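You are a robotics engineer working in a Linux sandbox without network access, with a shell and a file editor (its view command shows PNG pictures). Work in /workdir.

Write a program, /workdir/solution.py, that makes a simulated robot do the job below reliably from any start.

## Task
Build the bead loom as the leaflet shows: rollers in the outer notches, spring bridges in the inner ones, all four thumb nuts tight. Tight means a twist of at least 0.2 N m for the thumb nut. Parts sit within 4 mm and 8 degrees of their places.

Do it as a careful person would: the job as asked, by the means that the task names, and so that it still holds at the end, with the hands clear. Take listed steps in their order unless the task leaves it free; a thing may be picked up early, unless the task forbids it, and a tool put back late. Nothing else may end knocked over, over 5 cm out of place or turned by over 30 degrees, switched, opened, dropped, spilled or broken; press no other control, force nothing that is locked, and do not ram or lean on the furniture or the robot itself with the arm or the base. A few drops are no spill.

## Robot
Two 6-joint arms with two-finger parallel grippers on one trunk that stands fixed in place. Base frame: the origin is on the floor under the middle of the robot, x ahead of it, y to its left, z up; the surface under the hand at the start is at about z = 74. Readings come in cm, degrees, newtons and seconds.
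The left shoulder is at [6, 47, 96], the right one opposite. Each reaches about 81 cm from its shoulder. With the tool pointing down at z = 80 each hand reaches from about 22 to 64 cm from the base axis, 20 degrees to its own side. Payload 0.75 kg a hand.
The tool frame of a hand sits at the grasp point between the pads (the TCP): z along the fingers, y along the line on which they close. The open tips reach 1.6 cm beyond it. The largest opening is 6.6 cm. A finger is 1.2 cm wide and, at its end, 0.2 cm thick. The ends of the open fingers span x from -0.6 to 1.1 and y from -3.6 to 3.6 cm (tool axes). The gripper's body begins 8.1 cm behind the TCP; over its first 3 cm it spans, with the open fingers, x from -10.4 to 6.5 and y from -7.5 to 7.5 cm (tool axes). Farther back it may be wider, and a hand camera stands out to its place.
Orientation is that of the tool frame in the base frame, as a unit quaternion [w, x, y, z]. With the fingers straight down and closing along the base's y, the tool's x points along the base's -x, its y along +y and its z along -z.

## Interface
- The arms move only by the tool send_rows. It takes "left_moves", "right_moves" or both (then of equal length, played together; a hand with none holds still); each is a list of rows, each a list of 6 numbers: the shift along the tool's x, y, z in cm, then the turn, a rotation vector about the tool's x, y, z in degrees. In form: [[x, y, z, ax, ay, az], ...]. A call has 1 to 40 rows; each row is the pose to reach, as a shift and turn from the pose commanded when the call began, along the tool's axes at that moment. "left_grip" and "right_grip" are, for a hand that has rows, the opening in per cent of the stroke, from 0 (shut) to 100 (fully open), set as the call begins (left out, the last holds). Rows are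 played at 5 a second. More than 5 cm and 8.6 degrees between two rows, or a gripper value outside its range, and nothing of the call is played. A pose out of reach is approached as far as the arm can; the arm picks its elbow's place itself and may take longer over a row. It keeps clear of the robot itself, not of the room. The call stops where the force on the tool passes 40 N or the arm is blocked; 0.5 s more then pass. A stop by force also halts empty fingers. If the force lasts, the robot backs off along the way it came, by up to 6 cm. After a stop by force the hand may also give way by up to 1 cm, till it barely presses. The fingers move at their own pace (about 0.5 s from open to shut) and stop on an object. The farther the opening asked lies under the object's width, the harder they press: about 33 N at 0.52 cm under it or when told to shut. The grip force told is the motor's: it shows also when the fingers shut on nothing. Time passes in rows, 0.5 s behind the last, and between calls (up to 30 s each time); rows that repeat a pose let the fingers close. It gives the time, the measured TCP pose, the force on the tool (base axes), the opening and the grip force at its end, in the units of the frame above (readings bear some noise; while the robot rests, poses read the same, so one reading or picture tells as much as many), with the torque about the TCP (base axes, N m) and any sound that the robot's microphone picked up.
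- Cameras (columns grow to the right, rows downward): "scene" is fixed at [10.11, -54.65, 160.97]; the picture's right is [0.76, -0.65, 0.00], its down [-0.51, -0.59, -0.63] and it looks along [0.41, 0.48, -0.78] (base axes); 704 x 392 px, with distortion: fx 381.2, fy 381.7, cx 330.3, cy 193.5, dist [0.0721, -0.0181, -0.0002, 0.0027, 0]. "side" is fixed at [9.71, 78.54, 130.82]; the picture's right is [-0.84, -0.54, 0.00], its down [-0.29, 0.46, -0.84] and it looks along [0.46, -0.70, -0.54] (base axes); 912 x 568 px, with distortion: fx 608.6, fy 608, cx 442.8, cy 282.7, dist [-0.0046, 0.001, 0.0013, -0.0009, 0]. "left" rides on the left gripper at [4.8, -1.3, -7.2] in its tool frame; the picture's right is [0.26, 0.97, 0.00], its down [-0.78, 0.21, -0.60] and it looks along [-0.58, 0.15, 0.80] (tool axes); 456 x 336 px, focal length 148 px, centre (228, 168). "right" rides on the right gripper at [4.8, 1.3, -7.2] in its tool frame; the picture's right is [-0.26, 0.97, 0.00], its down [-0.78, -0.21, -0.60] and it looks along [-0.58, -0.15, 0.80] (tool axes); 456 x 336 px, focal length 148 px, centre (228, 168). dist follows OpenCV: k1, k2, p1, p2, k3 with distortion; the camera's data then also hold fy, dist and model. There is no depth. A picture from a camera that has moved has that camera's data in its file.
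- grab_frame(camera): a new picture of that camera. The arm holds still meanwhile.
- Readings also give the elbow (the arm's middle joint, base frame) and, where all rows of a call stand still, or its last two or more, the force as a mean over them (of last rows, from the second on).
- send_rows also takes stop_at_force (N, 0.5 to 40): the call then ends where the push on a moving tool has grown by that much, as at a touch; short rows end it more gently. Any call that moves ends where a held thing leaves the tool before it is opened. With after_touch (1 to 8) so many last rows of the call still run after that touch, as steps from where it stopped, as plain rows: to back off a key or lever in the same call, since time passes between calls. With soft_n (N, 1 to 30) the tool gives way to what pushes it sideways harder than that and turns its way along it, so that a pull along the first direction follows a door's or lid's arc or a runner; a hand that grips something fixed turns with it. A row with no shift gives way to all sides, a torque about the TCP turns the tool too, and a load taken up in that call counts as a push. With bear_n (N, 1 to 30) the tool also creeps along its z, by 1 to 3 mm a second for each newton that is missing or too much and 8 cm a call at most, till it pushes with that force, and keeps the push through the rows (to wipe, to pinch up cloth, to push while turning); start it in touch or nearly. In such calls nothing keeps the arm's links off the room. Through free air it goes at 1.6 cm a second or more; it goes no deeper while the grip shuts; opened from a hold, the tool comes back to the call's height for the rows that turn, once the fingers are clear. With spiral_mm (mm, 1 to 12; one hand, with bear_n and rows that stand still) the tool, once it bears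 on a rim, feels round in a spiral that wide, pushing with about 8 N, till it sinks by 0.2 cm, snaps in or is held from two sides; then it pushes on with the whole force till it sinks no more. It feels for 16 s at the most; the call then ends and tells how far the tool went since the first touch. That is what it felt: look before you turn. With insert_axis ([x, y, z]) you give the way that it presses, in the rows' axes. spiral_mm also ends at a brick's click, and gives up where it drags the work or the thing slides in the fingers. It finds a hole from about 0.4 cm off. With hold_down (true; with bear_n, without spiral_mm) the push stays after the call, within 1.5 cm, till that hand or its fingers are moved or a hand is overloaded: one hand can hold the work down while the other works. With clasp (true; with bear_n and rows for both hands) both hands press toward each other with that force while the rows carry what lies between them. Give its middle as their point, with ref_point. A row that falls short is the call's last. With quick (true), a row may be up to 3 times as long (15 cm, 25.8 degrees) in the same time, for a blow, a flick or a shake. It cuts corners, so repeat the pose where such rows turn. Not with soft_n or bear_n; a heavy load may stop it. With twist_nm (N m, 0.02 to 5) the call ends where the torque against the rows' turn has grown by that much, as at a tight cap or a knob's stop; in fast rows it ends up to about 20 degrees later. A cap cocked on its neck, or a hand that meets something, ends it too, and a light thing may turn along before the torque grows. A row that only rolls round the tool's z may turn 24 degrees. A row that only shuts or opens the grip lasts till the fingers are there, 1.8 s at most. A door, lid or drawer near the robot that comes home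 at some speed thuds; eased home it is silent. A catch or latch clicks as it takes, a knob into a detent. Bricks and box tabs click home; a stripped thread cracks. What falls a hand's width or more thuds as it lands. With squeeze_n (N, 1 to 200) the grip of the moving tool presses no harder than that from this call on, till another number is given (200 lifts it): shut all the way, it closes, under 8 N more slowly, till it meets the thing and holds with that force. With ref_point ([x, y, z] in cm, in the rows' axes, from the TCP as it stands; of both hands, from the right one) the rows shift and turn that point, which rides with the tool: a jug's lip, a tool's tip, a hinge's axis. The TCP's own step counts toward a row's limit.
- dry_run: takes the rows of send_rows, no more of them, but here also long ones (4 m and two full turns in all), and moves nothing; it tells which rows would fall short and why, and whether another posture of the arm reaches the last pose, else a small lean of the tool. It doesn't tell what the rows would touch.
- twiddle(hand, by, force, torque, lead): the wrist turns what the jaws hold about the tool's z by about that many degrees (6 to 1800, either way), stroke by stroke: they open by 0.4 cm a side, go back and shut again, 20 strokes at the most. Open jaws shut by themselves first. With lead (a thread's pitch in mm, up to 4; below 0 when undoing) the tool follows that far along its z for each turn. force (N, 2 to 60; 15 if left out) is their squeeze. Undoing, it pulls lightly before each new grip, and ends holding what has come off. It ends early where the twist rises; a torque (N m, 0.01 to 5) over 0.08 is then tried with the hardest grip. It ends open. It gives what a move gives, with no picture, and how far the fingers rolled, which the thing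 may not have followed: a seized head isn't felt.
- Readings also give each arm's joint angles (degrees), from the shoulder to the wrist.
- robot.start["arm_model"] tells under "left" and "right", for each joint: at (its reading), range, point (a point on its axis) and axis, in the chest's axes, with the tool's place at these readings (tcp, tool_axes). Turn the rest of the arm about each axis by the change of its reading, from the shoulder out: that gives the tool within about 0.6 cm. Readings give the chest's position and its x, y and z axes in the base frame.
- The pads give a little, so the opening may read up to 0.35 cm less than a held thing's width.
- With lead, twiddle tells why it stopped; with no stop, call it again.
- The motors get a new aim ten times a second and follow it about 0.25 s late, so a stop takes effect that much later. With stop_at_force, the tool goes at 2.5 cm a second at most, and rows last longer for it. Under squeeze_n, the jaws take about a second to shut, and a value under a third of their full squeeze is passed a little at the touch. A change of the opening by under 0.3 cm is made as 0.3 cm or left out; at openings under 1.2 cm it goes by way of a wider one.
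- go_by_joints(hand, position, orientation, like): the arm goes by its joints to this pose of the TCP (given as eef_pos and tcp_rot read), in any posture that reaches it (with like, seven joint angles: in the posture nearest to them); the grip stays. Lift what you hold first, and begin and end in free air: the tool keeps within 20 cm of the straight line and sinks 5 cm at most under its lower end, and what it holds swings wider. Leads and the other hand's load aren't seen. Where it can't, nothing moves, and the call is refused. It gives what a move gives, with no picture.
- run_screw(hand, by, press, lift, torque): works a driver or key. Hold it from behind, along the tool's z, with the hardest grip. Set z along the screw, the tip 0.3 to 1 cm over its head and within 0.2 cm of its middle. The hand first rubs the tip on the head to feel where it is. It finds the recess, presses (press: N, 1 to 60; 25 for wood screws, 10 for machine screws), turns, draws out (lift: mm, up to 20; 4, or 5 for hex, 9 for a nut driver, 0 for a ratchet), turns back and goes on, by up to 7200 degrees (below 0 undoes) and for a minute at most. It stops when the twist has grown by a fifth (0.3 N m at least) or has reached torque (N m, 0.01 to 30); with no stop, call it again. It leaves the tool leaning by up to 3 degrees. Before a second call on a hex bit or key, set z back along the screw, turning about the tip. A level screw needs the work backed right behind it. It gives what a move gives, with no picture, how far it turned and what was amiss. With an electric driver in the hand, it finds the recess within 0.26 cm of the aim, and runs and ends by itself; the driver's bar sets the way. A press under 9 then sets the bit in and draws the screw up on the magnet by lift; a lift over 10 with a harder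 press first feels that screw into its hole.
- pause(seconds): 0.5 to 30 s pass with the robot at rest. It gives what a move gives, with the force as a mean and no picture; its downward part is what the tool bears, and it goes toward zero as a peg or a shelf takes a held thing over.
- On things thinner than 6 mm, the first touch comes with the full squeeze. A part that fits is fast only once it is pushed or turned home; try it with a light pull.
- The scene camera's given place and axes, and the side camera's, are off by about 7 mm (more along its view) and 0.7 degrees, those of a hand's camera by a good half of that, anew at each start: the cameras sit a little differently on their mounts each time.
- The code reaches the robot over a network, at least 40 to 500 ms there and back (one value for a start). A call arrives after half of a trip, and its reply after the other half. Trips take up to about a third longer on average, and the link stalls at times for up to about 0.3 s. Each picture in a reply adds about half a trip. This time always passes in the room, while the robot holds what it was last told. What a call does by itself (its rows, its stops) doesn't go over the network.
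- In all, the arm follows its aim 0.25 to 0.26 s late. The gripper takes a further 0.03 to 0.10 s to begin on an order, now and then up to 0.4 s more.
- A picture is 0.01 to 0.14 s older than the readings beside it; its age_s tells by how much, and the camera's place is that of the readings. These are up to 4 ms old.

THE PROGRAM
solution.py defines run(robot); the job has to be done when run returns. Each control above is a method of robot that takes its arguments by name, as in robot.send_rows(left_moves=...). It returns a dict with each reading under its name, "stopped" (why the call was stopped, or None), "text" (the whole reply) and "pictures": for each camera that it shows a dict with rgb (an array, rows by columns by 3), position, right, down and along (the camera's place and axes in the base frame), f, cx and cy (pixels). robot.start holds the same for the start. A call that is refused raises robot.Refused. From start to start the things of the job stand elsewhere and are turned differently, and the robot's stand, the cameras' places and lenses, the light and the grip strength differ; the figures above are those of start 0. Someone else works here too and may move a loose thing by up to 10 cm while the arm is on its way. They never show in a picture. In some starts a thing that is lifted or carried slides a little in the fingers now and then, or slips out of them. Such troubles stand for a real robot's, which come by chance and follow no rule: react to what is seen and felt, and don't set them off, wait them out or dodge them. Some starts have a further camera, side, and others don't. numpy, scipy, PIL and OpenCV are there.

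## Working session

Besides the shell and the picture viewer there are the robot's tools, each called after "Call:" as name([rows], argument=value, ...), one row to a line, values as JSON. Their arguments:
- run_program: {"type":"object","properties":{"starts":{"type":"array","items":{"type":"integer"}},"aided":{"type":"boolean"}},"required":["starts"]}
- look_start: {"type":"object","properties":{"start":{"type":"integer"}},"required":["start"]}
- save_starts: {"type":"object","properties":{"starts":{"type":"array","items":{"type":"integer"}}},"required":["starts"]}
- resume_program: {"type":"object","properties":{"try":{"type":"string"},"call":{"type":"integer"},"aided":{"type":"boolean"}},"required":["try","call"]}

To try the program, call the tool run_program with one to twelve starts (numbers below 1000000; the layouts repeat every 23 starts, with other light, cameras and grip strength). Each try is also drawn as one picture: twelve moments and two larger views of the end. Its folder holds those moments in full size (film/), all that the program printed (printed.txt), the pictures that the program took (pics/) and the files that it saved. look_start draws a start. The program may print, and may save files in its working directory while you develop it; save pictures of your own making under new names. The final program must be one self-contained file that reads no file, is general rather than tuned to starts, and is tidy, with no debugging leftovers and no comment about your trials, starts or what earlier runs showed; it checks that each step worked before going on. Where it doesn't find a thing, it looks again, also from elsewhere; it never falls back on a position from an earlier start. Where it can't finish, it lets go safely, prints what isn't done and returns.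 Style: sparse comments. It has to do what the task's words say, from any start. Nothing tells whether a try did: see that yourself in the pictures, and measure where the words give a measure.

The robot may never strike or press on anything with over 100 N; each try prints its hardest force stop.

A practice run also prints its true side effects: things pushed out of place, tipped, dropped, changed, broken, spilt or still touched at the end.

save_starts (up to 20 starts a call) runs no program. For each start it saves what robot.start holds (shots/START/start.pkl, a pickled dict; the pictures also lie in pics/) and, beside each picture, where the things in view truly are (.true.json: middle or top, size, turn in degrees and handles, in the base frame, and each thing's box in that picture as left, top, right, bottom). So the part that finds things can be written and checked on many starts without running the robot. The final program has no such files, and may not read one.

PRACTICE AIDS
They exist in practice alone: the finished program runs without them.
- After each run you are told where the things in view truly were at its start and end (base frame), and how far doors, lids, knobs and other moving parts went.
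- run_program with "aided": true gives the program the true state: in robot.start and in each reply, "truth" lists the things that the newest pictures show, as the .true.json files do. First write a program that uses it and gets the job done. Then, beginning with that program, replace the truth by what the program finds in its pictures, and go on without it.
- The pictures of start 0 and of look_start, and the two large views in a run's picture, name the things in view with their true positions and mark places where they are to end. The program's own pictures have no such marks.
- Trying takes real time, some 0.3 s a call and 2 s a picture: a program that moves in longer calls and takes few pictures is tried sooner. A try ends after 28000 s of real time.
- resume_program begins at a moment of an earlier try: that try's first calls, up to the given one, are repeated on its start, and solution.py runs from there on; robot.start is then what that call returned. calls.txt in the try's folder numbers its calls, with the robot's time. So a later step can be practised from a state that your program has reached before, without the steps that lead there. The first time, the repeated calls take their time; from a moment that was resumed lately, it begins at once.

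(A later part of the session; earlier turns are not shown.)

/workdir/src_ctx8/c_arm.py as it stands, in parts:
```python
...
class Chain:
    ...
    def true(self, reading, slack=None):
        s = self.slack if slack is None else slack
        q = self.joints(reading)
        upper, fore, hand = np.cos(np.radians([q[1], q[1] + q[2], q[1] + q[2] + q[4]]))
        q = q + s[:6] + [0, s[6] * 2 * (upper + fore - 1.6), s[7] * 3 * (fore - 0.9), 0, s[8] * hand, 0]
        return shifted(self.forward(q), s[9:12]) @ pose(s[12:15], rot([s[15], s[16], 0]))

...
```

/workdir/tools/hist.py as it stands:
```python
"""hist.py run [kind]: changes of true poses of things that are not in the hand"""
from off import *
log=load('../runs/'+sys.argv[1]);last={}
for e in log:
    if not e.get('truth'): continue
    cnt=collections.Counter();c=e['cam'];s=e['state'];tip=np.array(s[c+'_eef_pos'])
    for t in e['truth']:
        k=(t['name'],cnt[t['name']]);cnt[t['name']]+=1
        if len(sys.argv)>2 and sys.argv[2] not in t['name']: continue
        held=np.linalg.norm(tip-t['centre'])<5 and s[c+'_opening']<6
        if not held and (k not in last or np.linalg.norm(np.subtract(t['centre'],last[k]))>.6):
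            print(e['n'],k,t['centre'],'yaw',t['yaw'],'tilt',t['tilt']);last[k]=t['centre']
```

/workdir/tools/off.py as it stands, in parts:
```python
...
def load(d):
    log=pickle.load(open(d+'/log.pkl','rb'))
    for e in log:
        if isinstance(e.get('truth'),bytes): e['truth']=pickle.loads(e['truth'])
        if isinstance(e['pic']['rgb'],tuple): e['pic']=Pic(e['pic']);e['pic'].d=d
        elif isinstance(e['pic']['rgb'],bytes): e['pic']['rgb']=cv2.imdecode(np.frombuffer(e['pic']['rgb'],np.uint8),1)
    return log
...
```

```bash
cd /workdir; cat src/l_nut.py src/m_run.py exp/dev.py; cat build.sh
```

```text
    # ---- tightening a nut

    def tighten(self, seat):
        """Runs a nut down stroke by stroke, then twists it home in small steps."""
        nut, stud = seat.part, seat.T[:3, 3] * [1, 1, 0]
        arm = self.owner(seat)

        def over(height, pad=0.08):
            tips = max(nut.T[2, 3] + 0.75, NUT_GRIP) + height
            T = pose(apply(self.scene.base.T, stud + (tips + TIP[2]) * Z), downward(0))
            return T @ pose(R=rot(Z * (-STROKE / 2 - arm.joints(arm.wanted(T))[5]))) @ pose(-pad * X)

        def sunk(by):
            nut.T = shifted(nut.T, max(-by, NUT_Z - nut.T[2, 3]) * Z)

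        def let_go():
            arm.grip(NUT_OPENING)
            arm.rise(0.7)
            arm.roll(-STROKE / 2 - arm.joints(arm.reading())[5], 24)

        def regrip(pad):
            for lower in (0, 0.12, 0.24):
                self.look(arm, need_base=False)
                arm.settle(over(-lower, pad), 0.12, TIP[2] * Z, 4, 0.16)
                arm.ease()
                arm.grip(0)
                if 2.1 < arm.read('opening') < 2.8:
                    return
                sunk(0.2)
                let_go()
            raise Trouble('the fingers did not close on the nut')

        def twist_home():
            regrip(0.2)
            twists = [0]
            while len(twists) < 16 and max(twists) < 0.34:
                arm.roll(3, 3, hold=3)
                twists.append(arm.twist() - friction)
            let_go()
            return max(twists)

        self.park(self.other(arm))
        self.travel(arm, arm.within_reach(over(2.5)), NUT_OPENING + 0.4)
        self.look(arm)
        arm.settle(over(1.2), 0.12, TIP[2] * Z)
        idle, peaks, seat.threaded = [], [0], True
        for _ in range(11):
            regrip(0.08)
            stopped = arm.roll(STROKE, 14, PITCH * STROKE / 360, twist_nm=0.15)['stopped']
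            if not stopped and arm.read('opening') > 2.1:
                idle.append(arm.twist())
                sunk(PITCH * STROKE / 360)
            let_go()
            if stopped or len(idle) > 8:
                friction = max(np.median(idle), 0) if idle else 0.05
                peaks = [twist_home()]
                if peaks[0] > 0.14 or not stopped:
                    break
        while 0.14 < max(peaks) < (0.3 if len(peaks) < 3 else 0.24) and len(peaks) < 5:
            peaks.append(twist_home())
        sunk(THREAD)
        T, share = self.seen_pose(nut, [self.overlook(arm, over(-1.5), roll) for roll in (0, 90)])
        down = share > 0.12 and T[2, 3] < NUT_Z + 0.35
        seat.threaded, seat.tight = down or max(peaks) > 0.14, down and max(peaks) > 0.21
        if not seat.tight:
            raise Trouble('the nut is not tight on its bar')

    # ---- the whole job

    def next_seat(self):
        return next((s for s in self.seats if not s.part or s.kind == 'nut' and not s.tight), None)

    def uncovered(self, seat):
        """Whether no part of a later step lies on this seat's part."""
        later = {'cheek': ('roller', 'bridge', 'bar'), 'roller': ('bar',), 'bridge': ('bar',), 'bar': ('nut',), 'nut': ()}
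        return not any(s.part and s.kind in later[seat.kind] and np.hypot(*(s.T - seat.T)[:2, 3]) < 6 for s in self.seats)

    def review(self):
        """Surveys the table anew, checks the parts that could still be taken out, and seeks lost ones on their seats."""
        self.survey()
        scene, kind = self.scene, self.next_seat().kind
        for seat in self.seats:
            views = nearest_views(scene.views, apply(scene.base.T, seat.T[:3, 3]), 3)
            if seat.part and self.uncovered(seat) and not seat.tight:
                self.check_seat(seat, views)
            elif seat in self.open_seats(kind) and scene.lacks(kind):
                seat.part = Body(kind, shifted(seat.T, seat.rest * Z), scene.base)
                scene.parts.append(seat.part)
                self.check_seat(seat, views, 0.5)

    def free_hand(self, arm, blindly):
        """Puts down what a hand holds, and lifts the hand clear."""
        part = arm.held
        if part and blindly:
            arm.rise(TABLE - part.centre()[2], pace=0.5, free=False, stop_at_force=12)
            self.release(arm)
        elif part:
            arm.rise(np.clip(SAFE + 3 - part.centre()[2], 0, 10))
            self.check_grip(arm)
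            place = best_plan(self.scene, arm, part, self.spare_places(arm, part), [])[2]
            self.set_down(arm, place.T if place else arm.origin)
        elif arm.read('opening') < OPEN - 0.5:
            arm.grip(max(arm.read('opening') + 0.8, 2.5))
        if arm.tool()[2, 3] < SAFE + 1:
            arm.rise(SAFE + 2 - arm.tool()[2, 3])

    def free_hands(self):
        for arm in sorted(self.arms, key=lambda a: bool(a.held)):
            for blindly in (False, False, True, True):
                try:
                    self.free_hand(arm, blindly)
                    self.park(arm)
                    break
                except Trouble as trouble:
                    print('Again:', trouble)

    def step(self, seat):
        if not self.base_is_placed() and self.base_moves < 7:
            self.move_base()
        elif seat.part:
            self.tighten(seat)
        else:
            self.fit_part(seat.kind)

    def build(self):
        """Works through the seats in the leaflet's order; after a setback it frees the hands and looks again."""
        setbacks, lost = collections.Counter(), True
        for _ in range(90):
            seat = self.next_seat()
            if not seat or setbacks[seat.kind] > 7:
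                break
            try:
                if lost:
                    self.review()
                    lost = False
                else:
                    self.step(seat)
            except (Trouble, ValueError) as trouble:
                print('Again:', trouble)
                setbacks[seat.kind] += 1
                lost = True
                self.free_hands()

    def report(self):
        missing = collections.Counter(s.kind for s in self.seats if not s.part)
        left = [f'{n} {kind}(s) not in place' for kind, n in missing.items()]
        loose = sum(s.kind == 'nut' and not s.tight for s in self.seats)
        left += [f'{loose} nut(s) not tight'] * (loose > 0)
        return 'Not done: ' + ', '.join(left) if left else 'The loom is built and all four nuts are tight.'


def run(robot):
    job = Job(robot)
    try:
        job.build()
    finally:
        job.free_hands()
        print(job.report())


# ======== development logging
import pickle, sys, time, traceback
np.set_printoptions(precision=2,suppress=True,linewidth=250)
LOG=[];DEV={'n':0,'truth':[],'tr':[],'tw':[]};OUT=open('dev.txt','w')
NAMES={'loom base':'base','loom cheek':'cheek','warp roller':'roller','spring bridge':'bridge','clamp bar':'bar','thumb nut':'nut'}
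CAP=4000
class Cap(Exception): pass
def say(*a): print('[%d %.0fs]'%(DEV['n'],DEV['job'].link.state['clock']),*a,file=OUT,flush=True)
def snap(job,view):
    if job.scene is None: return None
    return [(b.kind,b.pose(view).copy(),'held' if isinstance(b.on,Chain) else 'seat' if b.on else '') for b in job.scene.bodies()]
def true_seat(job,part):
    T=DEV['truth'];b=[t for t in T if t['name']=='loom base'];c=[t for t in T if NAMES.get(t['name'])==part.kind]
    if not b or not c: return None
    B=pose([*b[0]['centre'][:2],TABLE],rot(Z*b[0]['yaw']));B=B@pose(R=rot(Z*(180*(B[:3,0]@job.scene.base.T[:3,0]<0))));want=apply(inv(job.scene.base.T),part.centre())
    t=min(c,key=lambda t:np.linalg.norm(apply(inv(B),t['centre'])-want));return apply(inv(B),t['centre'])-want,(t['yaw']-b[0]['yaw']+45)%90-45,t['tilt']
def _wrap(cls,name):
    def deco(f):
        old=getattr(cls,name);setattr(cls,name,lambda s,*a,**k:f(old,s,*a,**k))
    return deco
@_wrap(Link,'call')
def _(old,s,control,**k):
    if s.state['clock']>CAP: raise Cap
    r=old(s,control,**k);DEV['n']+=1;DEV['last']=r
    if control=='grab_frame': DEV['truth']=r.get('truth') or []
    extra=' / '.join(l for l in r['text'].split('\n') if not l.startswith(('left','right','chest','clock')))
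    if control!='grab_frame' and (r['stopped'] or control!='send_rows' or 'bear_n' in k or 'sound' in extra): say('  >',control,{a:b for a,b in k.items() if 'moves' not in a and 'axis' not in a},'|',extra)
    return r
@_wrap(Worker,'__init__')
def _(old,s,robot): DEV['job']=s;old(s,robot)
@_wrap(Worker,'picture')
def _(old,s,arm):
    v=old(s,arm);r=DEV['last'];p=dict(r['pictures'][arm.name]);data=cv2.imencode('.png',p['rgb'])[1].tobytes();fn='pics%d.bin'%(len(LOG)//110)
    with open(fn,'ab') as f: p['rgb']=(fn,f.tell(),len(data));f.write(data)
    v.entry=dict(n=DEV['n'],cam=arm.name,pic=p,truth=pickle.dumps(r.get('truth')),state={k:x for k,x in s.link.state.items() if k not in('pictures','truth','text')});LOG.append(v.entry);return v
def keep(job,v): v.entry.update(tool=v.tool.copy(),mount=v.arm.mount,slack=v.arm.slack.copy(),bodies=snap(job,v))
@_wrap(Worker,'survey')
def _(old,s,*a):
    old(s,*a)
    for v in s.scene.views:
        if 'tool' not in v.entry: keep(s,v);v.entry['survey']=1
    say('survey',len(s.scene.parts),'base',s.base_state(),'stretch %.1f'%s.base_stretch(s.base_state()),'front',s.scene.front,[t['centre'][:2]+[t['yaw']] for t in DEV['truth'] if 'base' in t['name']],*[a.slack[:6].round(1) for a in s.arms])
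@_wrap(Worker,'look')
def _(old,s,arm,*a,**k):
    v=old(s,arm,*a,**k);keep(s,v);DEV['view']=v;return v
@_wrap(Scene,'update')
def _(old,s,v):
    T=s.base.T;ok=old(s,v);f,l=v.support(s.base,s.bodies())
    if not ok or gap(T,s.base.T)[0]>.5 or f<.5*l-10: say('   base',ok,np.round(gap(T,s.base.T),2),'support',round(f),round(l))
    if not ok: keep(DEV['job'],v)
    return ok
@_wrap(Worker,'inspect')
def _(old,s,arm,part,*a):
    T=part.T;DEV.pop('view',0)
    try: return old(s,arm,part,*a)
    finally:
        if 'view' in DEV: keep(s,DEV['view']);say('inspect',part.kind,part.centre(),'up',part.T[2,:3],'moved',np.round(gap(T,part.T),2),'fix',arm.fix)
_refit=refit_held
def refit_held(part,view,trust):
    T=part.T;_refit(part,view,trust);f=view.support(part,[]);a,b=view.fill(part,[])
    if part.T is not T or f[0]<.5*f[1]: say('  held',offset(T,part.T,part.shape.middle),'support',np.round(f,0),'fill %.2f'%(a/(b+1e-6)),'open',view.opening)
@_wrap(Worker,'take')
def _(old,s,arm,part,g):
    say('take',arm.name,part.kind,'tilt %.0f'%tilt(part.T@g.T),'cost',g.cost,'w',g.width,'q',arm.joints(part.T@g.T).round());old(s,arm,part,g)
@_wrap(Worker,'set_down')
def _(old,s,arm,T): say('set_down',T[:3,3],T[2,:3],'tilt %.0f'%tilt(T@inv(arm.held.T)));old(s,arm,T)
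@_wrap(Job,'misfit')
def _(old,s,part,local):
    e=old(s,part,local);arm=part.on
    if isinstance(arm,Chain) and DEV.get('mf')!=DEV['n']: DEV['mf']=DEV['n'];say('    misfit',e,'F',arm.read('wrist_force'))
    return e
@_wrap(Job,'check_seat')
def _(old,s,seat,v,*a):
    part=seat.part;t=true_seat(s,part);old(s,seat,v,*a)
    if a and part in s.scene.parts: say('ADOPTED',seat.kind,seat.T[:2,3],t)
    if not a and (len(v)==2 or not seat.part): say('SEATED' if seat.part else 'UNSEATED',seat.kind,seat.T[:2,3],'truth',t)
@_wrap(Job,'seen_pose')
def _(old,s,part,views):
    T,sh=old(s,part,views);o=offset(part.T,T,part.shape.middle)
    if len(views)==2 or .05<sh<.5 or o[2]>.25 and sh>.1: say('   seen',part.kind,o,'%.2f'%sh,np.round(views[0].support(part,s.scene.bodies())) if views else '')
    return T,sh
@_wrap(Job,'free_hands')
def _(old,s):
    e=sys.exc_info()[1]
    if e: say('TROUBLE',e if isinstance(e,Trouble) else traceback.format_exc());DEV['tr'].append(str(e)[:40])
    old(s)
@_wrap(Arm,'twist')
def _(old,s): t=old(s);DEV['tw'].append(round(float(t),2));return t
@_wrap(Job,'tighten')
def _(old,s,seat):
    DEV['tw']=[];b=s.base_state()
    try: old(s,seat)
    finally: say('NUT',seat.T[:2,3],seat.tight,DEV['tw'],'base moved',s.base_state()-b,'truth',true_seat(s,seat.part))
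@_wrap(Worker,'hand_over')
def _(old,s,arm,place):
    o=s.other(arm);say('HANDOVER',place.T[:3,3],'q',arm.joints(place.T@inv(arm.held.T)).round(),o.joints(place.T@place.grasp.T).round(),'gap %.1f'%hand_gap(inv(arm.held.T),arm.grasp.opening,place.grasp.T,place.grasp.opening));old(s,arm,place)
@_wrap(Worker,'close_on')
def _(old,s,arm,part,g):
    try: old(s,arm,part,g)
    finally:
        if abs(arm.read('opening')-g.width+.1)>.12: say('  closed at',arm.read('opening'),'for',g.width)
@_wrap(Worker,'shove')
def _(old,s,arm,part):
    def mv(a,*t,**k): Worker.move(s,a,*t,**k);say('    push err',a.error(t[-1]),'F',a.read('wrist_force'))
    T=part.T;s.move=mv
    try: r=old(s,arm,part)
    finally: del s.move
    say('SHOVE',r,part.kind,offset(T,part.T,part.shape.middle));return r
CHECK={}
def checkpoint(J):
    S=J.scene;B=S.bodies()
    CHECK[DEV['n']]=dict(bodies=[(b.kind,b.T,b.on is S.base) for b in B],seats=[(B.index(s.part) if s.part in B else None,s.tight) for s in J.seats],front=S.front,corner=S.corner,leaflet=S.leaflet.T,
        field=zlib.compress(np.clip(S.field*4,-120,120).round().astype(np.int8).tobytes()),shape=S.field.shape,arms=[{k:getattr(a,k) for k in('slack','mount','sag','fix','command','lead','lost')} for a in J.arms])
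    CHECK[DEV['n']]=pickle.dumps((CHECK[DEV['n']],{k:v for k,v in J.link.state.items() if k in('arm_model','chest position')}));say('checkpoint')
for _n in('fit_part','tighten','move_base'):
    if hasattr(Job,_n):
        @_wrap(Job,_n)
        def _(old,s,*a):
            if not any(x.held for x in s.arms): checkpoint(s)
            return old(s,*a)
def restore(J):
    c,_=pickle.loads(base64.b85decode(RESUME[1]));DEV['n']=RESUME[0];S=J.scene=Scene.__new__(Scene);B=[Body(k,T) for k,T,_ in c['bodies']];S.base,S.mats,S.parts,S.views=B[0],B[1:3],B[3:],[]
    for b,(_,_,on) in zip(B,c['bodies']): b.on=S.base if on else None
    for s,(i,t) in zip(J.seats,c['seats']): s.part,s.tight=i and B[i],t
    S.leaflet=Body('leaflet',c['leaflet']);S.front,S.corner,S.field=c['front'],c['corner'],np.frombuffer(zlib.decompress(c['field']),np.int8).reshape(c['shape'])/4
    for a,d in zip(J.arms,c['arms']): vars(a).update(d)
@_wrap(Job,'__init__')
def _(old,s,robot):
    if 'RESUME' in globals():
        for k,v in pickle.loads(base64.b85decode(RESUME[1]))[1].items(): robot.start.setdefault(k,v)
    old(s,robot)
    if 'RESUME' in globals():
        restore(s);s.review=lambda:vars(s).pop('review')
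_run=run
def run(robot):
    try: _run(robot)
    except Cap: print('CAP')
    except Exception: traceback.print_exc(file=OUT);print(traceback.format_exc()[-300:])
#!/bin/bash
# build.sh [extra files]: solution.py = src + weights + extras
cd /workdir
{ cat src/[a-y]_*.py; printf '\n\n# the segmenter'"'"'s weights\nWEIGHTS = """\n'; fold -w 120 ${NET:-nets/net.txt}; printf '\n"""\n'; for f in "$@"; do cat $f; done; } > solution.py
python3 -c "compile(open('solution.py').read(),'s','exec')" && wc -c solution.py
```

```bash
cd /workdir; cat tools/train.py; cat tools/label2.py | head -60; ls nets; du -sh data runs; df -h /workdir | tail -1; cat nets/label.log
```

```text
# python3 train.py steps lr out [init]
from lib import *
from scipy.linalg.blas import sgemm
from concurrent.futures import ThreadPoolExecutor
cv2.setNumThreads(1);f32=np.float32;NC=len(CLASSES)
ALLOW=np.zeros((NC,256),f32);ALLOW[:,255]=1;ALLOW[[0,1,2,3,10],254]=1
for c in range(NC): ALLOW[c,c]=ALLOW[c,20+c]=ALLOW[10,20+c]=1
LAYERS=[(3,12,24),(3,24,24),(1,96,32),(3,32,32),(1,128,56),(3,56,56),(1,224,64),(3,64,64),(3,64,64),(3,64,64),(1,64,56),(3,56,56),(1,56,32),(3,32,32),(1,32,24),(3,24,24),(1,24,4*NC)]
def widen(P,rng):
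    Q=init(rng)
    for i in range(0,len(P),2):
        K=P[i];k,_,m,n=K.shape;M=Q[i].shape[2];g=4 if i//2 in(2,4,6) else 1
        N=Q[i].reshape(k,k,g,M//g,-1);N[...,:n]=0;N[:,:,:,:m//g,:n]=K.reshape(k,k,g,m//g,n);N[...,n:]*=.6;Q[i+1][:n]=P[i+1]
    return Q
def init(rng):
    P=[]
    for i,(k,m,n) in enumerate(LAYERS):
        g=.4 if (k==3 and m==n) else .5 if i>=10 else 1
        P+=[(rng.normal(0,g*np.sqrt(2/(k*k*m)),(k,k,m,n))).astype(f32),np.zeros(n,f32)]
    return P
def fold(x): N,h,w,c=x.shape;return x.reshape(N,h//2,2,w//2,2,c).swapaxes(2,3).reshape(N,h//2,w//2,4*c)
def unfold(x): N,h,w,c=x.shape;return x.reshape(N,h,w,2,2,c//4).swapaxes(2,3).reshape(N,2*h,2*w,c//4)
def padded(x,d):
    N,h,w,c=x.shape;p=np.zeros((N,h+2*d,w+2*d,c),f32);p[:,d:-d,d:-d]=x;return p
def corr(p,K,d):
    N,H,W,c=p.shape;n=K.shape[-1];F=p.reshape(-1,c);o=d*W+d;M=len(F)-2*o;out=np.empty((len(F),n),f32);B=2048;tmp=np.empty((B,n),f32)
    offs=[i*d*W+j*d for i in range(3) for j in range(3)];K=K.reshape(9,c,n)
    for s in range(0,M,B):
        e=min(M,s+B);acc=out[o+s:o+e];np.matmul(F[s:e],K[0],out=acc);t=tmp[:e-s]
        for k in range(1,9): np.matmul(F[s+offs[k]:e+offs[k]],K[k],out=t);acc+=t
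    return out.reshape(N,H,W,n)[:,d:-d,d:-d]
class Net:
    def __init__(s,P): s.P=P
    def conv(s,x,relu,d=1):
        i=s.i;s.i+=2;K,b=s.P[i],s.P[i+1]
        if len(K)==1: p=x;y=(x.reshape(-1,x.shape[-1])@K[0,0]).reshape(*x.shape[:3],-1);y+=b
        else: p=padded(x,d);y=corr(p,K,d)+b
        if relu: np.maximum(y,0,out=y)
        def back(g,need=True):
            if relu: g=g*(y>0)
            G=g.reshape(-1,g.shape[-1]);s.G[i+1]=np.ones(len(G),f32)@G
            if len(K)==1: s.G[i]=(p.reshape(len(G),-1).T@G)[None,None];return (G@K[0,0].T).reshape(p.shape)
            q=padded(g,d);W=p.shape[2];F=p.reshape(-1,p.shape[-1]);Q=q.reshape(len(F),-1);o=d*W+d;M=len(F)-2*o;acc=np.zeros(K.shape,f32)
            for a in range(0,M,1024):
                e=min(M,a+1024)
                for u in range(3):
                    for v in range(3): k=u*d*W+v*d;acc[u,v]+=F[a+k:e+k].T@Q[o+a:o+e]
            s.G[i]=acc
            if need: return corr(q,np.ascontiguousarray(K[::-1,::-1].swapaxes(2,3)),d)
        return y,back
    def run(s,x,lab=None,wt=None):
        s.i=0;s.G=[None]*len(s.P);sk=[];T=[]
        for l in range(3):
            a,b1=s.conv(fold(x),1);r,b2=s.conv(a,1);x=a+r;sk.append(x);T.append((b1,b2))
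        x,bd=s.conv(fold(x),1);mid=[]
        for d in(1,2,4): r,b=s.conv(x,1,d);x=x+r;mid.append(b)
        U=[]
        for k in sk[::-1]:
            y,b1=s.conv(x,0);x=k+np.array([cv2.resize(m,k.shape[2:0:-1]) for m in y]);r,b2=s.conv(x,1);x=x+r;U.append((b1,b2))
        y,bo=s.conv(x,0);N,h,w,_=y.shape;z=np.ascontiguousarray(y.reshape(-1,NC).T);z-=z.max(0);np.exp(z,out=z);z/=z.sum(0)
        if lab is None: return unfold(z.T.reshape(N,h,w,-1))
        L=fold(lab[...,None]).ravel();Wt=fold(wt[...,None]).ravel()*(L<255);q=(z+f32(1e-20))*ALLOW.take(L,1);p=q.sum(0);Wt=(Wt/len(L)).astype(f32)
        loss=-(Wt*np.log(p)).sum();q/=p;z-=q;z*=Wt;g=bo(np.ascontiguousarray(z.T).reshape(y.shape));gs=[]
        for b1,b2 in U[::-1]:
            g=g+b2(g);gs.append(g);k=np.array([.25,.75,.75,.25],f32)
            g=b1(np.array([cv2.sepFilter2D(m,-1,k,k,anchor=(1,1),borderType=cv2.BORDER_REPLICATE)[::2,::2] for m in g]))
        for b in mid[::-1]: g=g+b(g)
        g=unfold(bd(g))
        for l in(2,1,0):
            g=g+gs[l];g=g+T[l][1](g);g=T[l][0](g,l>0) if l==0 else unfold(T[l][0](g))
        return loss,s.G
def prep(rgb):
    x=np.log(rgb+f32(12));g=x.mean(-1,keepdims=True);return (1.5*(g-4.6)+4*(x-g)).astype(f32)
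def pack(P,levels=40):
    out=b''
    for K,b in zip(P[::2],P[1::2]):
        sc=np.maximum(np.abs(K).max((0,1,2))/127,K.std((0,1,2))/(levels/5)).astype(np.float16);sc=np.maximum(sc,np.float16(1e-4));out+=sc.tobytes()+b.astype(np.float16).tobytes()+np.clip(np.round(K/sc.astype(f32)),-127,127).astype(np.int8).tobytes()
    c=zlib.compressobj(9,strategy=zlib.Z_HUFFMAN_ONLY);return base64.b85encode(c.compress(out)+c.flush()).decode()
CW,CH=224,160
def sample_one(rng,D):
    R,L=D[rng.choice(len(D),p=PW)];i=rng.integers(len(R));rgb,lab=np.array(R[i]),np.array(L[i])
    if rng.random()<PASTE:
        for _ in range(rng.integers(1,6)):
            j=int(np.clip(i+rng.integers(-8,9),0,len(R)-1));c=rng.integers(5,10);n,cc,st,cen=cv2.connectedComponentsWithStats((L[j]==c).astype(np.uint8))
            if n<2: continue
            k=1+st[1:,4].argmax();tg=np.argwhere(lab[:240:4,::4]==rng.choice([4,1,1]))*4 if rng.random()<.8 else []
            y,x=tg[rng.integers(len(tg))] if len(tg) else (rng.uniform(20,220),rng.uniform(100,356))
            M=cv2.getRotationMatrix2D(tuple(cen[k]),rng.uniform(0,360),rng.uniform(.8,1.6));M[:,2]+=np.array([x,y])-cen[k]
            m=cv2.warpAffine((cc==k).astype(f32),M,(456,336))*(lab<10);rgb=(rgb*(1-m[...,None])+m[...,None]*cv2.warpAffine(np.array(R[j]),M,(456,336))).astype(np.uint8);lab[m>.5]=c
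    r=rng.random();pts=np.argwhere(lab[::3,::3]==rng.integers(5,10))*3 if r<.6 else []
    c=pts[rng.integers(len(pts))][::-1]+rng.uniform(-1,1,2)*[80,55] if len(pts) else np.array([rng.uniform(90,366),rng.uniform(60,270) if r>.85 else rng.uniform(60,160)])
    c=np.clip(c,[90,60],[366,276]);plain=rng.random()<.4
    if plain: M=np.array([[1.,0,0],[0,1,0]]);c=np.clip(c,[CW/2,CH/2],[456-CW/2,336-CH/2]).round()
    else: M=cv2.getRotationMatrix2D(tuple(map(float,c)),rng.normal(0,12) if rng.random()<.7 else rng.uniform(0,360),np.exp(rng.uniform(-.25,.35)))
    M[:,2]+=np.array([CW/2,CH/2])-c
    im=cv2.warpAffine(rgb,M,(CW,CH),flags=cv2.INTER_CUBIC,borderMode=cv2.BORDER_REPLICATE).astype(f32);lb=cv2.warpAffine(lab,M,(CW,CH),flags=cv2.INTER_NEAREST,borderValue=255)
    if rng.random()<.5: im,lb=im[:,::-1],lb[:,::-1]
    if rng.random()<.4: im=cv2.GaussianBlur(im,(0,0),rng.uniform(.4,1.1))
    g=im.mean(2,keepdims=True);im=np.maximum(g+(im-g)*f32(np.exp(rng.normal(0,.13))),0)
    t=rng.normal(0,.05);im=255*(im/255)**f32(np.exp(rng.normal(0,.1)))*(np.exp(rng.normal(0,.2)+rng.normal(0,.025,3)+[t,0,-t])).astype(f32)
    if rng.random()<.3: im=im*np.exp(cv2.resize(rng.normal(0,.15,(4,5)).astype(f32),(CW,CH),interpolation=cv2.INTER_CUBIC))[...,None]
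    if rng.random()<.5: im=im+rng.standard_normal(im.shape,f32)*f32(rng.uniform(0,5))
    lb=np.ascontiguousarray(lb);part=((lb>=5)&(lb<=9)).astype(np.uint8);k=np.ones((5,5));edge=(cv2.dilate(lb,k)!=cv2.erode(lb,k))&(cv2.dilate(lb,k)<11)
    return prep(np.clip(im,0,255)),lb,(1+3*cv2.dilate(part,np.ones((9,9)))+2*edge).astype(f32)
def load_data(files):
    D=[]
    for f in files:
        c=f[:-4]
        if not os.path.exists(c+'_r.npy') or os.path.getmtime(c+'_r.npy')<os.path.getmtime(f): d=np.load(f);np.save(c+'_r.npy',d['rgb']);np.save(c+'_l.npy',d['lab'])
        D.append((np.load(c+'_r.npy',mmap_mode='r'),np.load(c+'_l.npy',mmap_mode='r')))
    return D
def iou(P,D,n=20):
    C=np.zeros((NC,NC))
    for R,L in D:
        for i in range(0,len(R),max(1,len(R)//n)):
            p=Net(P).run(prep(np.pad(R[i],[(0,0),(0,8),(0,0)],'edge'))[None])[0,:,:456].argmax(-1);m=L[i]<NC;C+=np.bincount(L[i][m].astype(int)*NC+p[m],minlength=NC*NC).reshape(NC,NC)
    return np.diag(C)/(C.sum(0)+C.sum(1)-np.diag(C)+1)
if __name__=='__main__':
    steps,lr,out=int(sys.argv[1]),float(sys.argv[2]),sys.argv[3];rng=np.random.default_rng();P=widen(pickle.load(open(sys.argv[4],'rb')),rng) if len(sys.argv)>4 else init(rng)
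    fs=sorted(glob.glob('/workdir/data/*.npz'));val=[f for f in fs if any(v in f for v in os.environ.get('VAL','006_start20').split(','))];D=load_data([f for f in fs if f not in val]);V=load_data(val)
    PW=np.array([len(r) for r,_ in D],float)**.5;PW/=PW.sum();PASTE=float(os.environ.get('PASTE',.3));NT=int(os.environ.get('NT',2))
    m=[np.zeros_like(p) for p in P];v=[np.zeros_like(p) for p in P];rngs=rng.spawn(NT);pool=ThreadPoolExecutor(NT);t0=time.time();run=0
    def work(r):
        S=[sample_one(r,D) for _ in range(6//NT)];return Net(P).run(*[np.array(a) for a in zip(*S)])
    for t in range(1,steps+1):
        res=list(pool.map(work,rngs));G=[sum(g)/NT for g in zip(*[r[1] for r in res])];run+=sum(r[0] for r in res)/NT
        nrm=np.sqrt(sum((g*g).sum() for g in G));avg=nrm if t==1 else .98*avg+.02*min(nrm,3*avg);k=f32(min(1,1.5*avg/nrm));a=lr*min(1,t/150)*min(1,(1-t/steps)/.6+.01)
        for p,g,mm,vv in zip(P,G,m,v):
            g=g*k;mm+=.1*(g-mm);vv+=.01*(g*g-vv);p-=f32(a)*(mm/f32(1-.9**t)/(np.sqrt(vv/f32(1-.99**t))+1e-8)+(.03*p if p.ndim>1 else 0))
        if t%1000==0 or t==steps or t==20:
            print(t,'%.0fs loss %.3f'%(time.time()-t0,run/(t%1000 or 1000)),iou(P,V) if V else '',flush=True);run=0;pickle.dump(P,open(out,'wb'))
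    open(out+'.txt','w').write(pack(P))
"""labels from dev logs of aided runs: believed bodies checked against the truth"""
from off import *
def truth_hyps(t):
    k=KIND[t['name']];S=SHAPES[k];R=rot(Z*(t['yaw']+(90 if k in('roller','bridge') else 0)));tl=t['tilt']
    if k=='roller' or tl<=1: Rs=[R]
    elif k=='nut': Rs=[rot(heading(a)*tl) for a in range(0,360,30)] if tl<179 else [UPSIDE_DOWN]
    else: Rs=[rot(heading(a+t['yaw'])*tl)@R for a in range(0,360,45)]
    return k,[pose(np.array(t['centre'])-R@S.middle,R) for R in Rs]
def key(t): return (t['name'],*np.round(t['centre'],0),round(t['yaw']/6),round(t['tilt']/6))
def matched(v,e):
    B=bodies_of(e);st=[s for _,_,s in e['bodies']];tr=[t for t in e['truth'] if t['name'] in KIND];out=B[:3];pri={};q=[]
    tb=[t for t in tr if t['name']=='loom base'];d=np.zeros(3);pairs=[]
    if tb:
        d=(B[0].centre()-tb[0]['centre'])*[1,1,0];dy=(rotvec(B[0].T)[2]-tb[0]['yaw']+90)%180-90;c0=np.array(tb[0]['centre'])
        if np.linalg.norm(d)>1.6 or abs(dy)>3 or tb[0]['tilt']>1: return None
    else: return None
    left=[t for t in tr if t['name']!='loom base']
    for b in B[3:]:
        c=[t for t in left if KIND[t['name']]==b.kind and np.linalg.norm(b.centre()-d-t['centre'])<1.5]
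        if c: pairs.append((np.array(c[0]['centre'])-c0,b.centre()-d-c[0]['centre']))
    w=(sum(np.cross(r,m)[2] for r,m in pairs)+np.radians(dy)*300)/(sum(r[:2]@r[:2] for r,_ in pairs)+300)
    def where(t): return np.array(t['centre'])+d+w*np.cross(Z,t['centre']-c0)
    for b,s in zip(B[3:],st[3:]):
        c=[t for t in left if KIND[t['name']]==b.kind];t=min(c,key=lambda t:np.linalg.norm(b.centre()-where(t))) if c else None
        dist=np.linalg.norm(b.centre()-where(t)) if t else 99
        tl=angle(b.T[:3,2],Z);tl=min(tl,180-tl) if b.kind=='bar' else tl;tt=t and (min(t['tilt'],180-t['tilt']) if b.kind=='bar' else t['tilt'])
        if dist<(.45 if s=='seat' else .8) and (b.kind=='roller' or abs(tl-tt)<(8 if b.kind!='nut' else 12)):
            left.remove(t);out.append(b)
            if s!='held':
                if s=='seat': b.T=shifted(b.T,(where(t)-b.centre())*[.6,.6,1])
                pri[b]=(b.T,[.1,.1,.06,1.5,1.5,2.5],np.eye(3))
        elif dist>2.5 and b.kind=='nut' and len(e['truth'])>=16: out.append(b);q.append(b)
        elif dist>2.5 and not v.inside(*v.project(b.centre()),-30): out.append(b)
    if pri: adjust([v],list(pri),pri,[3,2,2],out,play=0)
    f,l=v.support(B[0],out)
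    if f<.4*l-10: return None
    for m in B[1:3]:
        f,l=v.support(m,out)
        if f<.35*l-15: return None
    return out,[(t,where(t)) for t in left],q
def try_pose(v,k,T,out):
    b=Body(k,T);adjust([v],[b],{b:(b.T,[.2,.2,.1,2,2,2],np.eye(3))},[4,3,2],out,play=0);return b,*v.support(b,out)
def hyps(t,p): k,H=truth_hyps(t);return k,[shifted(T,p-t['centre']) for T in H]
def label_view(v,M,votes):
    out,left,q=M;doubt=[]
    for t,p in left:
        k,H=hyps(t,p);V=votes.get(key(t))
        if V is None or len(V)!=len(H): doubt.append((p,SHAPES[k].radius+.4));continue
        sc=V[:,0]/(V[:,1]+5);i=sc.argmax();b,f,l=try_pose(v,k,H[i],out)
        if sc[i]>(.3 if len(H)==1 else .45 if V[i,1]>300 else .55) and f>.2*l-3: out.append(b)
        else: doubt.append((p,SHAPES[k].radius+.4))
    for b in q:
        f,l=v.support(b,out)
        if f<.55*l: out.remove(b);doubt.append((b.centre(),2.2))
    lab=make_label(v,out,doubt);idx,_=render(v,out);free=(idx<0)&(lab!=10)&(lab!=255)
    lf=v.prob[CLASS['leaflet']];lab[free&(lf>.1)]=254;lab[free&(lf>.7)]=3
    if sum(b.kind=='nut' for b in out)<4: lab[cv2.dilate((v.prob[CLASS['nut']]>.3).astype(np.uint8),np.ones((5,5))).astype(bool)&(lab!=9)&(lab!=10)]=255
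    return lab
def job(d):
    log=load(d);J=job_of(log);ims=[];labs=[];votes={};todo=[];ns=sum(bool(e.get('survey')) for e in log)
label.log
n1.pkl
n1.pkl.txt
n2.log
n2.pkl
n2.pkl.txt
n3.log
n3.pkl
n3.pkl.txt
n3a.pkl
net.txt
net_n2.txt
2.8G	data
4.2G	runs
/dev/vda        252G  8.6G   73G  11% /
```

```bash
cd /workdir; cat src/c_arm.py; grep -v "checkpoint" runs/018_start100/dev.txt | cut -c1-220 | tail -60
```

```text
# ---------------------------------------------------------------- arm geometry

TIP = np.array([0.34, 0.0, 1.6])
OPEN = 6.6


def finger(opening, side, lengths):
    """Corners of one finger's cross-sections at these distances from its end."""
    return np.array([[x, side * (opening / 2 + y), TIP[2] - s] for s in lengths
                     for x, y in ((-0.146 - 0.353 * s, 0.096 * s), (0.828 + 0.204 * s, 0.096 * s),
                                  (0.828 + 0.204 * s, 0.16 + 0.42 * s), (-0.146 - 0.353 * s, 0.16 + 0.42 * s))])


class Chain:
    """An arm's kinematics, and the slack between the pose that it reads and its true one."""

    FLANGE = np.column_stack([-Z, Y, X])
    LIMITS = np.array([[-100, -100, 20, -100, 12, -168], [170, 100, 150, 100, 118, 168]])
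    # joint offsets, sag of three joints, shoulder place, tool shift and lean
    SLACK = np.array([1.5, 1.5, 2.0, 3.5, 3.5, 3.5, 0.4, 0.4, 0.6, 0.3, 0.3, 0.5, 0.08, 0.08, 0.15, 0.2, 0.2])

    def __init__(self, start, name):
        model = start['arm_model'][name]
        P = np.array(model['point'])
        self.name, self.side = name, 1 if name == 'left' else -1
        self.shoulder = P[1] + start['chest position']
        self.links = [np.linalg.norm(v) for v in (P[3] - P[1], P[5] - P[3], model['tcp'] - P[5])]
        self.slack = np.zeros(len(self.SLACK))
        self.mount = None

    def joints(self, T):
        """The six joint angles for a pose, or for each of an array of poses."""
        a, b, c = self.links
        w = T[..., :3, 3] - c * T[..., :3, 2] - self.shoulder
        d = np.linalg.norm(w, axis=-1, keepdims=True)
        waist = np.arctan2(w[..., 1:2], w[..., :1])
        lift = -np.arcsin(w[..., 2:] / d) - np.arccos(np.clip((d * d + a * a - b * b) / (2 * d * a), -1, 1))
        elbow = np.arccos(np.clip((d * d - a * a - b * b) / (2 * a * b), -1, 1))
        fore = np.cos(lift + elbow) * (np.cos(waist) * X + np.sin(waist) * Y) - np.sin(lift + elbow) * Z
        across = np.cos(waist) * Y - np.sin(waist) * X
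        W = np.stack([fore, across, np.cross(fore, across)], -2) @ T[..., :3, :3] @ self.FLANGE.T
        wrist = [np.arctan2(W[..., 1, :1], -W[..., 2, :1]), np.arccos(np.clip(W[..., 0, :1], -1, 1)),
                 np.arctan2(W[..., 0, 1:2], W[..., 0, 2:])]
        return np.degrees(np.concatenate([waist, lift, elbow] + wrist, -1))

    def forward(self, q):
        upper = rot(Z * q[0]) @ rot(Y * q[1])
        fore = upper @ rot(Y * q[2])
        hand = fore @ rot(X * q[3]) @ rot(Y * q[4]) @ rot(X * q[5])
        return pose(self.shoulder + np.array([upper[:, 0], fore[:, 0], hand[:, 0]]).T @ self.links, hand @ self.FLANGE)

    def stretch(self, P):
        """How far the wrist is from the shoulder when the tool points down at these points."""
        return np.linalg.norm(P + self.links[2] * Z - self.shoulder, axis=-1)

    def strain(self, T):
        """The cost of a true pose near the arm's limits; inf beyond them."""
        q = self.joints(T) - self.slack[:6]
        spare = np.minimum(q - self.LIMITS[0], self.LIMITS[1] - q)
        cost = 0.5 * np.maximum(15 - spare, 0).sum(-1) + 0.03 * (np.abs(q[..., 3]) + np.abs(q[..., 5]))
        return np.where(spare.min(-1) < 0, np.inf, cost)

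    def true(self, reading, slack=None):
        s = self.slack if slack is None else slack
        q = self.joints(reading)
        upper, fore, hand = np.cos(np.radians([q[1], q[1] + q[2], q[1] + q[2] + q[4]]))
        q = q + s[:6] + [0, s[6] * 2 * (upper + fore - 1.6), s[7] * 3 * (fore - 0.9), 0, s[8] * hand, 0]
        return shifted(self.forward(q), s[9:12]) @ pose(s[12:15], rot([s[15], s[16], 0]))

    def aim(self, T):
        """The reading at which the tool truly is at T."""
        A = T
        for _ in range(3):
            B = self.true(A)
            A = pose(A[:3, 3] + T[:3, 3] - B[:3, 3], T[:3, :3] @ B[:3, :3].T @ A[:3, :3])
        return A
[109 230s] take right cheek tilt 16 cost 12 w 1.8 q [ 24. -15.  26.   3.  64. 117.]
[118 240s]   held [ 0.51  0.01 -0.2  -1.56  0.75  0.41] support [148. 241.] fill 0.98 open 1.72
[120 248s]     misfit [-0.24 -0.14  9.32 -0.41 -0.02  0.37] F [-1.0, -3.2, 0.3]
[127 255s]     misfit [-0.02 -0.02  7.1  -0.26 -0.2   0.37] F [1.0, 0.7, 1.9]
[129 260s]     misfit [ 0.18  0.03  0.46 -0.02 -0.39  0.12] F [-1.7, -1.0, 7.7]
[130 262s]     misfit [ 0.19  0.03  0.46 -0.08 -0.48  0.13] F [-2.9, -2.6, 14.0]
[132 264s]     misfit [-0.02  0.06 -0.01 -0.53 -0.37  0.11] F [-2.0, -3.8, 1.3]
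[133 266s]     misfit [ 0.05  0.01 -0.02 -0.02 -0.05  0.02] F [-5.5, -7.6, 6.1]
[134 266s]     misfit [ 0.06  0.01  0.01  0.15 -0.09  0.12] F [-5.5, -7.6, 6.1]
[140 274s]    seen cheek [-0.01 -0.01 -0.05 -0.74 -0.27 -0.1 ] 0.87 [105. 192.]
[140 274s] SEATED cheek [-10.    4.8] truth (array([ 0.05, -0.14, -0.05]), 0.0, 0)
[146 287s] inspect cheek [71.54 40.48 76.72] up [0.01 0.   1.  ] moved [0.13 0.52] fix [-0.05  0.01  0.14 -0.07  0.    0.27]
[146 287s] take left cheek tilt 24 cost 24 w 1.8 q [ -3. -19.  36.  -9.  50. -69.]
[153 296s]   held [-0.03  0.01  0.15  0.26  0.3  -0.06] support [175. 211.] fill 0.94 open 1.76
[156 307s]     misfit [ 0.26 -0.06  9.34 -1.07 -0.18  0.02] F [0.7, -0.8, 1.5]
[163 315s]     misfit [ 0.02  0.03  6.87  0.2  -0.08 -0.2 ] F [0.3, -1.1, 2.2]
[165 319s]     misfit [ 0.    0.    0.08 -0.01  0.18 -0.16] F [-0.4, 0.7, 5.5]
[166 320s]     misfit [-0.04 -0.02  0.04 -0.09  0.26 -0.17] F [-1.2, 2.8, 9.6]
[167 320s]     misfit [-0.01  0.02 -0.01 -0.13  0.4  -0.18] F [-1.2, 2.8, 9.6]
[173 328s]    seen cheek [-0.02  0.02  0.06 -0.4  -0.12  0.18] 0.84 [108. 163.]
[173 328s] SEATED cheek [10.   4.8] truth (array([ 0.02,  0.04, -0.05]), 0.0, 0)
[178 341s] inspect cheek [65.33 41.18 76.68] up [-0.01 -0.01  1.  ] moved [  4.05 117.55] fix [ 0.    0.03 -0.06  0.1   0.06 -0.2 ]
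[178 341s] take left cheek tilt 1 cost 0 w 1.8 q [ -5. -14.  23.  -0.  80. -96.]
[186 353s]   held [-0.05 -0.   -0.08  0.73  0.15 -0.16] support [187. 221.] fill 0.96 open 1.72
[188 361s]     misfit [ 0.16 -0.24  9.44 -1.05 -0.43  0.12] F [0.9, -0.7, 1.7]
[195 369s]     misfit [ 0.04 -0.02  6.93 -0.35 -0.12  0.15] F [0.7, -0.5, 2.1]
[197 373s]     misfit [ 0.04  0.01  0.04 -0.01 -0.24  0.07] F [0.1, -0.8, 4.7]
[198 374s]     misfit [ 0.02 -0.01  0.   -0.01 -0.08  0.06] F [-2.3, 2.5, 8.4]
[199 374s]     misfit [ 0.01 -0.01 -0.03 -0.25  0.05 -0.08] F [-2.3, 2.5, 8.4]
[205 382s]    seen cheek [-0.01 -0.02 -0.    0.35 -0.01  0.09] 0.84 [128. 180.]
[205 382s] SEATED cheek [10.  -4.8] truth (array([ 0.06, -0.01, -0.05]), -1.0, 0)
[211 399s] inspect cheek [ 71.71 -31.68  74.86] up [-0.01  1.   -0.  ] moved [0.23 0.86] fix [-0.11  0.11  0.37 -0.17 -0.12  0.7 ]
[212 408s]     push err [ 0.08  0.18 -0.02] F [5.5, 2.9, -2.7]
[215 411s]     push err [-0.06 -0.13  0.1 ] F [-5.3, -2.4, 3.0]
[216 418s]     push err [-0.06  0.17  0.02] F [-10.7, -3.0, 1.9]
[217 418s]     push err [ 0.1  -0.57 -0.35] F [11.3, 2.3, -3.2]
[218 420s] SHOVE True cheek [  2.04  -1.74   0.09  -0.    -0.   -59.63]
[222 434s] inspect cheek [ 75.14 -34.31  74.75] up [-0.04  1.   -0.  ] moved [1.56 3.85] fix [-0.1   0.07 -0.25  0.4   0.36 -0.15]
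[223 440s]     push err [ 0.07 -0.06  0.03] F [0.4, -0.3, -3.3]
[224 446s]     push err [0.09 0.03 0.53] F [0.2, 0.2, 1.6]
[226 449s]     push err [ 0.16 -0.07  0.13] F [-3.7, -1.0, 2.9]
[227 450s]     push err [0.09 0.01 0.  ] F [7.1, 2.3, -2.7]
[228 454s]     push err [-0.52  0.23 -0.23] F [-8.3, -2.7, 2.1]
[229 454s]     push err [-0.38 -0.15 -0.44] F [10.3, 3.2, -2.5]
[230 456s] SHOVE True cheek [  2.25   0.56   0.3   -0.    -0.   -15.34]
[230 456s] TROUBLE there is no way to take a cheek
[276 534s] survey 16 base [37.99  2.1  83.94] stretch 53.6 front 29.0 [[37.5, 1.4, 83.0]] [-0.3  0.3 -0.2  4.   1.3 -1.2] [ 2.2  0.9 -0.9 -3.  -4.3  1.9]
[276 534s] TROUBLE there is no way to take a cheek
[318 628s] survey 16 base [37.99  2.15 83.94] stretch 53.6 front 29.0 [[37.5, 1.4, 83.0]] [-0.3  0.4 -0.3  4.   1.4 -1.2] [ 2.2  1.  -1.1 -2.9 -4.1  1.9]
[318 628s] TROUBLE there is no way to take a cheek
[360 720s] survey 16 base [38.01  2.12 83.99] stretch 53.6 front 29.0 [[37.5, 1.4, 83.0]] [-0.3  0.3 -0.3  4.   1.3 -1.3] [ 2.2  1.  -1.1 -2.9 -4.2  1.9]
[360 720s] TROUBLE there is no way to take a cheek
[402 809s] survey 16 base [37.97  2.11 83.96] stretch 53.6 front 29.0 [[37.5, 1.4, 83.0]] [-0.3  0.3 -0.1  4.   1.3 -1.3] [ 2.2  0.9 -0.9 -2.9 -4.3  1.9]
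[402 809s] TROUBLE there is no way to take a cheek
[444 903s] survey 16 base [38.01  2.08 83.91] stretch 53.5 front 29.0 [[37.5, 1.4, 83.0]] [-0.3  0.4 -0.3  4.   1.3 -1.2] [ 2.1  1.  -1.  -2.9 -4.2  1.9]
[444 903s] TROUBLE there is no way to take a cheek
[486 991s] survey 16 base [37.99  2.11 83.97] stretch 53.6 front 29.0 [[37.5, 1.4, 83.0]] [-0.3  0.3 -0.2  4.   1.3 -1.2] [ 2.2  1.  -1.  -3.  -4.2  1.9]
[486 991s] TROUBLE there is no way to take a cheek
[528 1080s] survey 16 base [37.99  2.09 83.94] stretch 53.5 front 29.0 [[37.5, 1.4, 83.0]] [-0.3  0.4 -0.2  4.   1.3 -1.2] [ 2.2  1.  -1.  -2.9 -4.2  1.8]
[528 1080s] TROUBLE there is no way to take a cheek
```

```bash
cd /workdir; ls runs/018_start100 | head; ls runs/018_start100/film; cat tools/off.py; cat tools/t_shove.py; ls shots/8/pics
```

```text
calls.txt
check.pkl
dev.txt
film
film.png
log.pkl
pics
pics0.bin
pics1.bin
printed.txt
00_0s.png
01_22s.png
02_62s.png
03_122s.png
04_179s.png
05_238s.png
06_341s.png
07_430s.png
08_596s.png
09_745s.png
10_982s.png
11_1080s.png
"""offline job from a run's log"""
import os; os.environ.setdefault('OPENBLAS_NUM_THREADS','1')
from lib import *
exec(compile(''.join(open(f).read() for f in sorted(glob.glob('/workdir/src/[h-y]_*.py'))),'h-y','exec'))
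WEIGHTS=open(os.environ.get('NET','/workdir/nets/net.txt')).read()
class Pic(dict):
    def __getitem__(s,k):
        x=dict.__getitem__(s,k)
        if k!='rgb': return x
        with open(s.d+'/'+x[0],'rb') as f: f.seek(x[1]);return cv2.imdecode(np.frombuffer(f.read(x[2]),np.uint8),1)
def load(d):
    log=pickle.load(open(d+'/log.pkl','rb'))
    for e in log:
        if isinstance(e.get('truth'),bytes): e['truth']=pickle.loads(e['truth'])
        if isinstance(e['pic']['rgb'],tuple): e['pic']=Pic(e['pic']);e['pic'].d=d
        elif isinstance(e['pic']['rgb'],bytes): e['pic']['rgb']=cv2.imdecode(np.frombuffer(e['pic']['rgb'],np.uint8),1)
    return log
class Fake:
    def __init__(s,st): s.start=st
def job_of(log,i=0):
    return Job(Fake(log[i]['state']))
def view_of(J,e,fitted=True):
    arm=J.arms[e['cam']=='right'];J.link.state=dict(e['state'])
    if 'mount' in e: arm.mount,arm.slack=e['mount'],e['slack']
    v=View(e['pic'],arm,arm.reading(),arm.read('opening'),J.segment(e['pic']['rgb']));v.e=e
    if fitted and 'tool' in e: v.tool=e['tool']
    return v
def bodies_of(e): return [Body(k,T) for k,T,_ in e['bodies']]
def scene_of(J,es):
    """the logged scene of these survey entries"""
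    S=Scene.__new__(Scene);S.views=[view_of(J,e) for e in es];B=bodies_of(es[-1]);S.base,S.mats,S.parts=B[0],B[1:3],B[3:]
    for b,(k,T,st) in zip(B,es[-1]['bodies']):
        if st=='seat':
            b.on,b.T=S.base,inv(S.base.T)@T;min([s for s in J.seats if s.kind==k],key=lambda s:gap(s.T,b.T)[0]).part=b
    S.map_clutter();J.scene=S;return S
from off import *
log=load('../runs/'+sys.argv[1]);J=job_of(log);k=int(sys.argv[2]);es=[e for e in log if e.get('survey')][20*k:20*k+20];S=scene_of(J,es)
b=min(S.loose(),key=lambda b:np.linalg.norm(b.centre()[:2]-eval(sys.argv[3])));print(b.kind,b.centre(),rotvec(b.T),{k:len(grasps(k)) for k in COUNTS})
for it in range(2):
    t=time.process_time();print('now',taking_cost(S,J.arms,b,b.T),[J.plan(a,b)[0] for a in J.arms],time.process_time()-t)
    t=time.process_time();c,a,P,T=best_shove(S,J.arms,b);print('cpu',time.process_time()-t,c,a and a.name)
    if a: print(offset(b.T,T,b.shape.middle),tilt(P[0]),a.joints(P[0]),a.joints(P[-1]),'tips',apply(P[0],TIP),apply(P[1],TIP),apply(P[-1],TIP));b.T=T
000_left.json
000_left.png
000_left.true.json
000_right.json
000_right.png
000_right.true.json
000_scene.json
000_scene.png
000_scene.true.json
000_side.json
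000_side.png
000_side.true.json
```

View /workdir/runs/018_start100/film/07_430s.png

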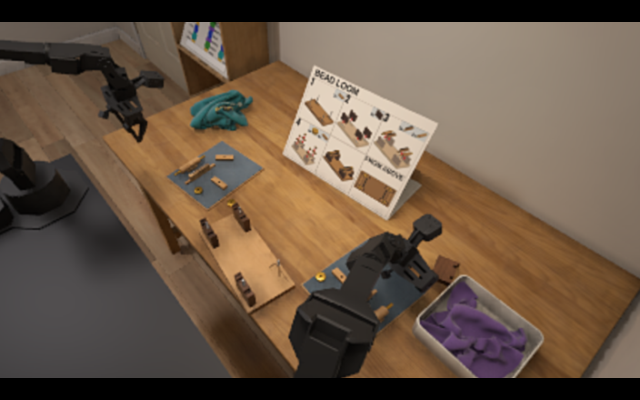

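```bash
cd /workdir/tools; python3 hist.py 018_start100 cheek | head -30; python3 - <<'E'
import json
for t in json.load(open('../shots/8/pics/000_scene.true.json')) if True else []:
    print(t) if not isinstance(t,dict) else print({k:t[k] for k in t if k in('name','centre','yaw','tilt','size')})
E
```

```text
4 ('loom cheek', 0) [65.6, 39.9, 76.7] yaw -90.0 tilt 0
4 ('loom cheek', 1) [71.8, 39.1, 76.7] yaw -111.0 tilt 0
4 ('loom cheek', 2) [63.7, -20.6, 77.5] yaw -94.0 tilt 0
4 ('loom cheek', 3) [70.4, -33.1, 74.9] yaw -105.0 tilt 90
138 ('loom cheek', 2) [31.5, -7.8, 78.2] yaw 82.0 tilt 0
171 ('loom cheek', 1) [34.1, 12.0, 78.2] yaw 82.0 tilt 0
203 ('loom cheek', 0) [43.5, 10.8, 78.2] yaw 82.0 tilt 0
220 ('loom cheek', 3) [74.4, -35.5, 74.9] yaw -159.0 tilt 90
236 ('loom cheek', 3) [76.2, -35.2, 74.9] yaw -165.0 tilt 90
time_s
things
```

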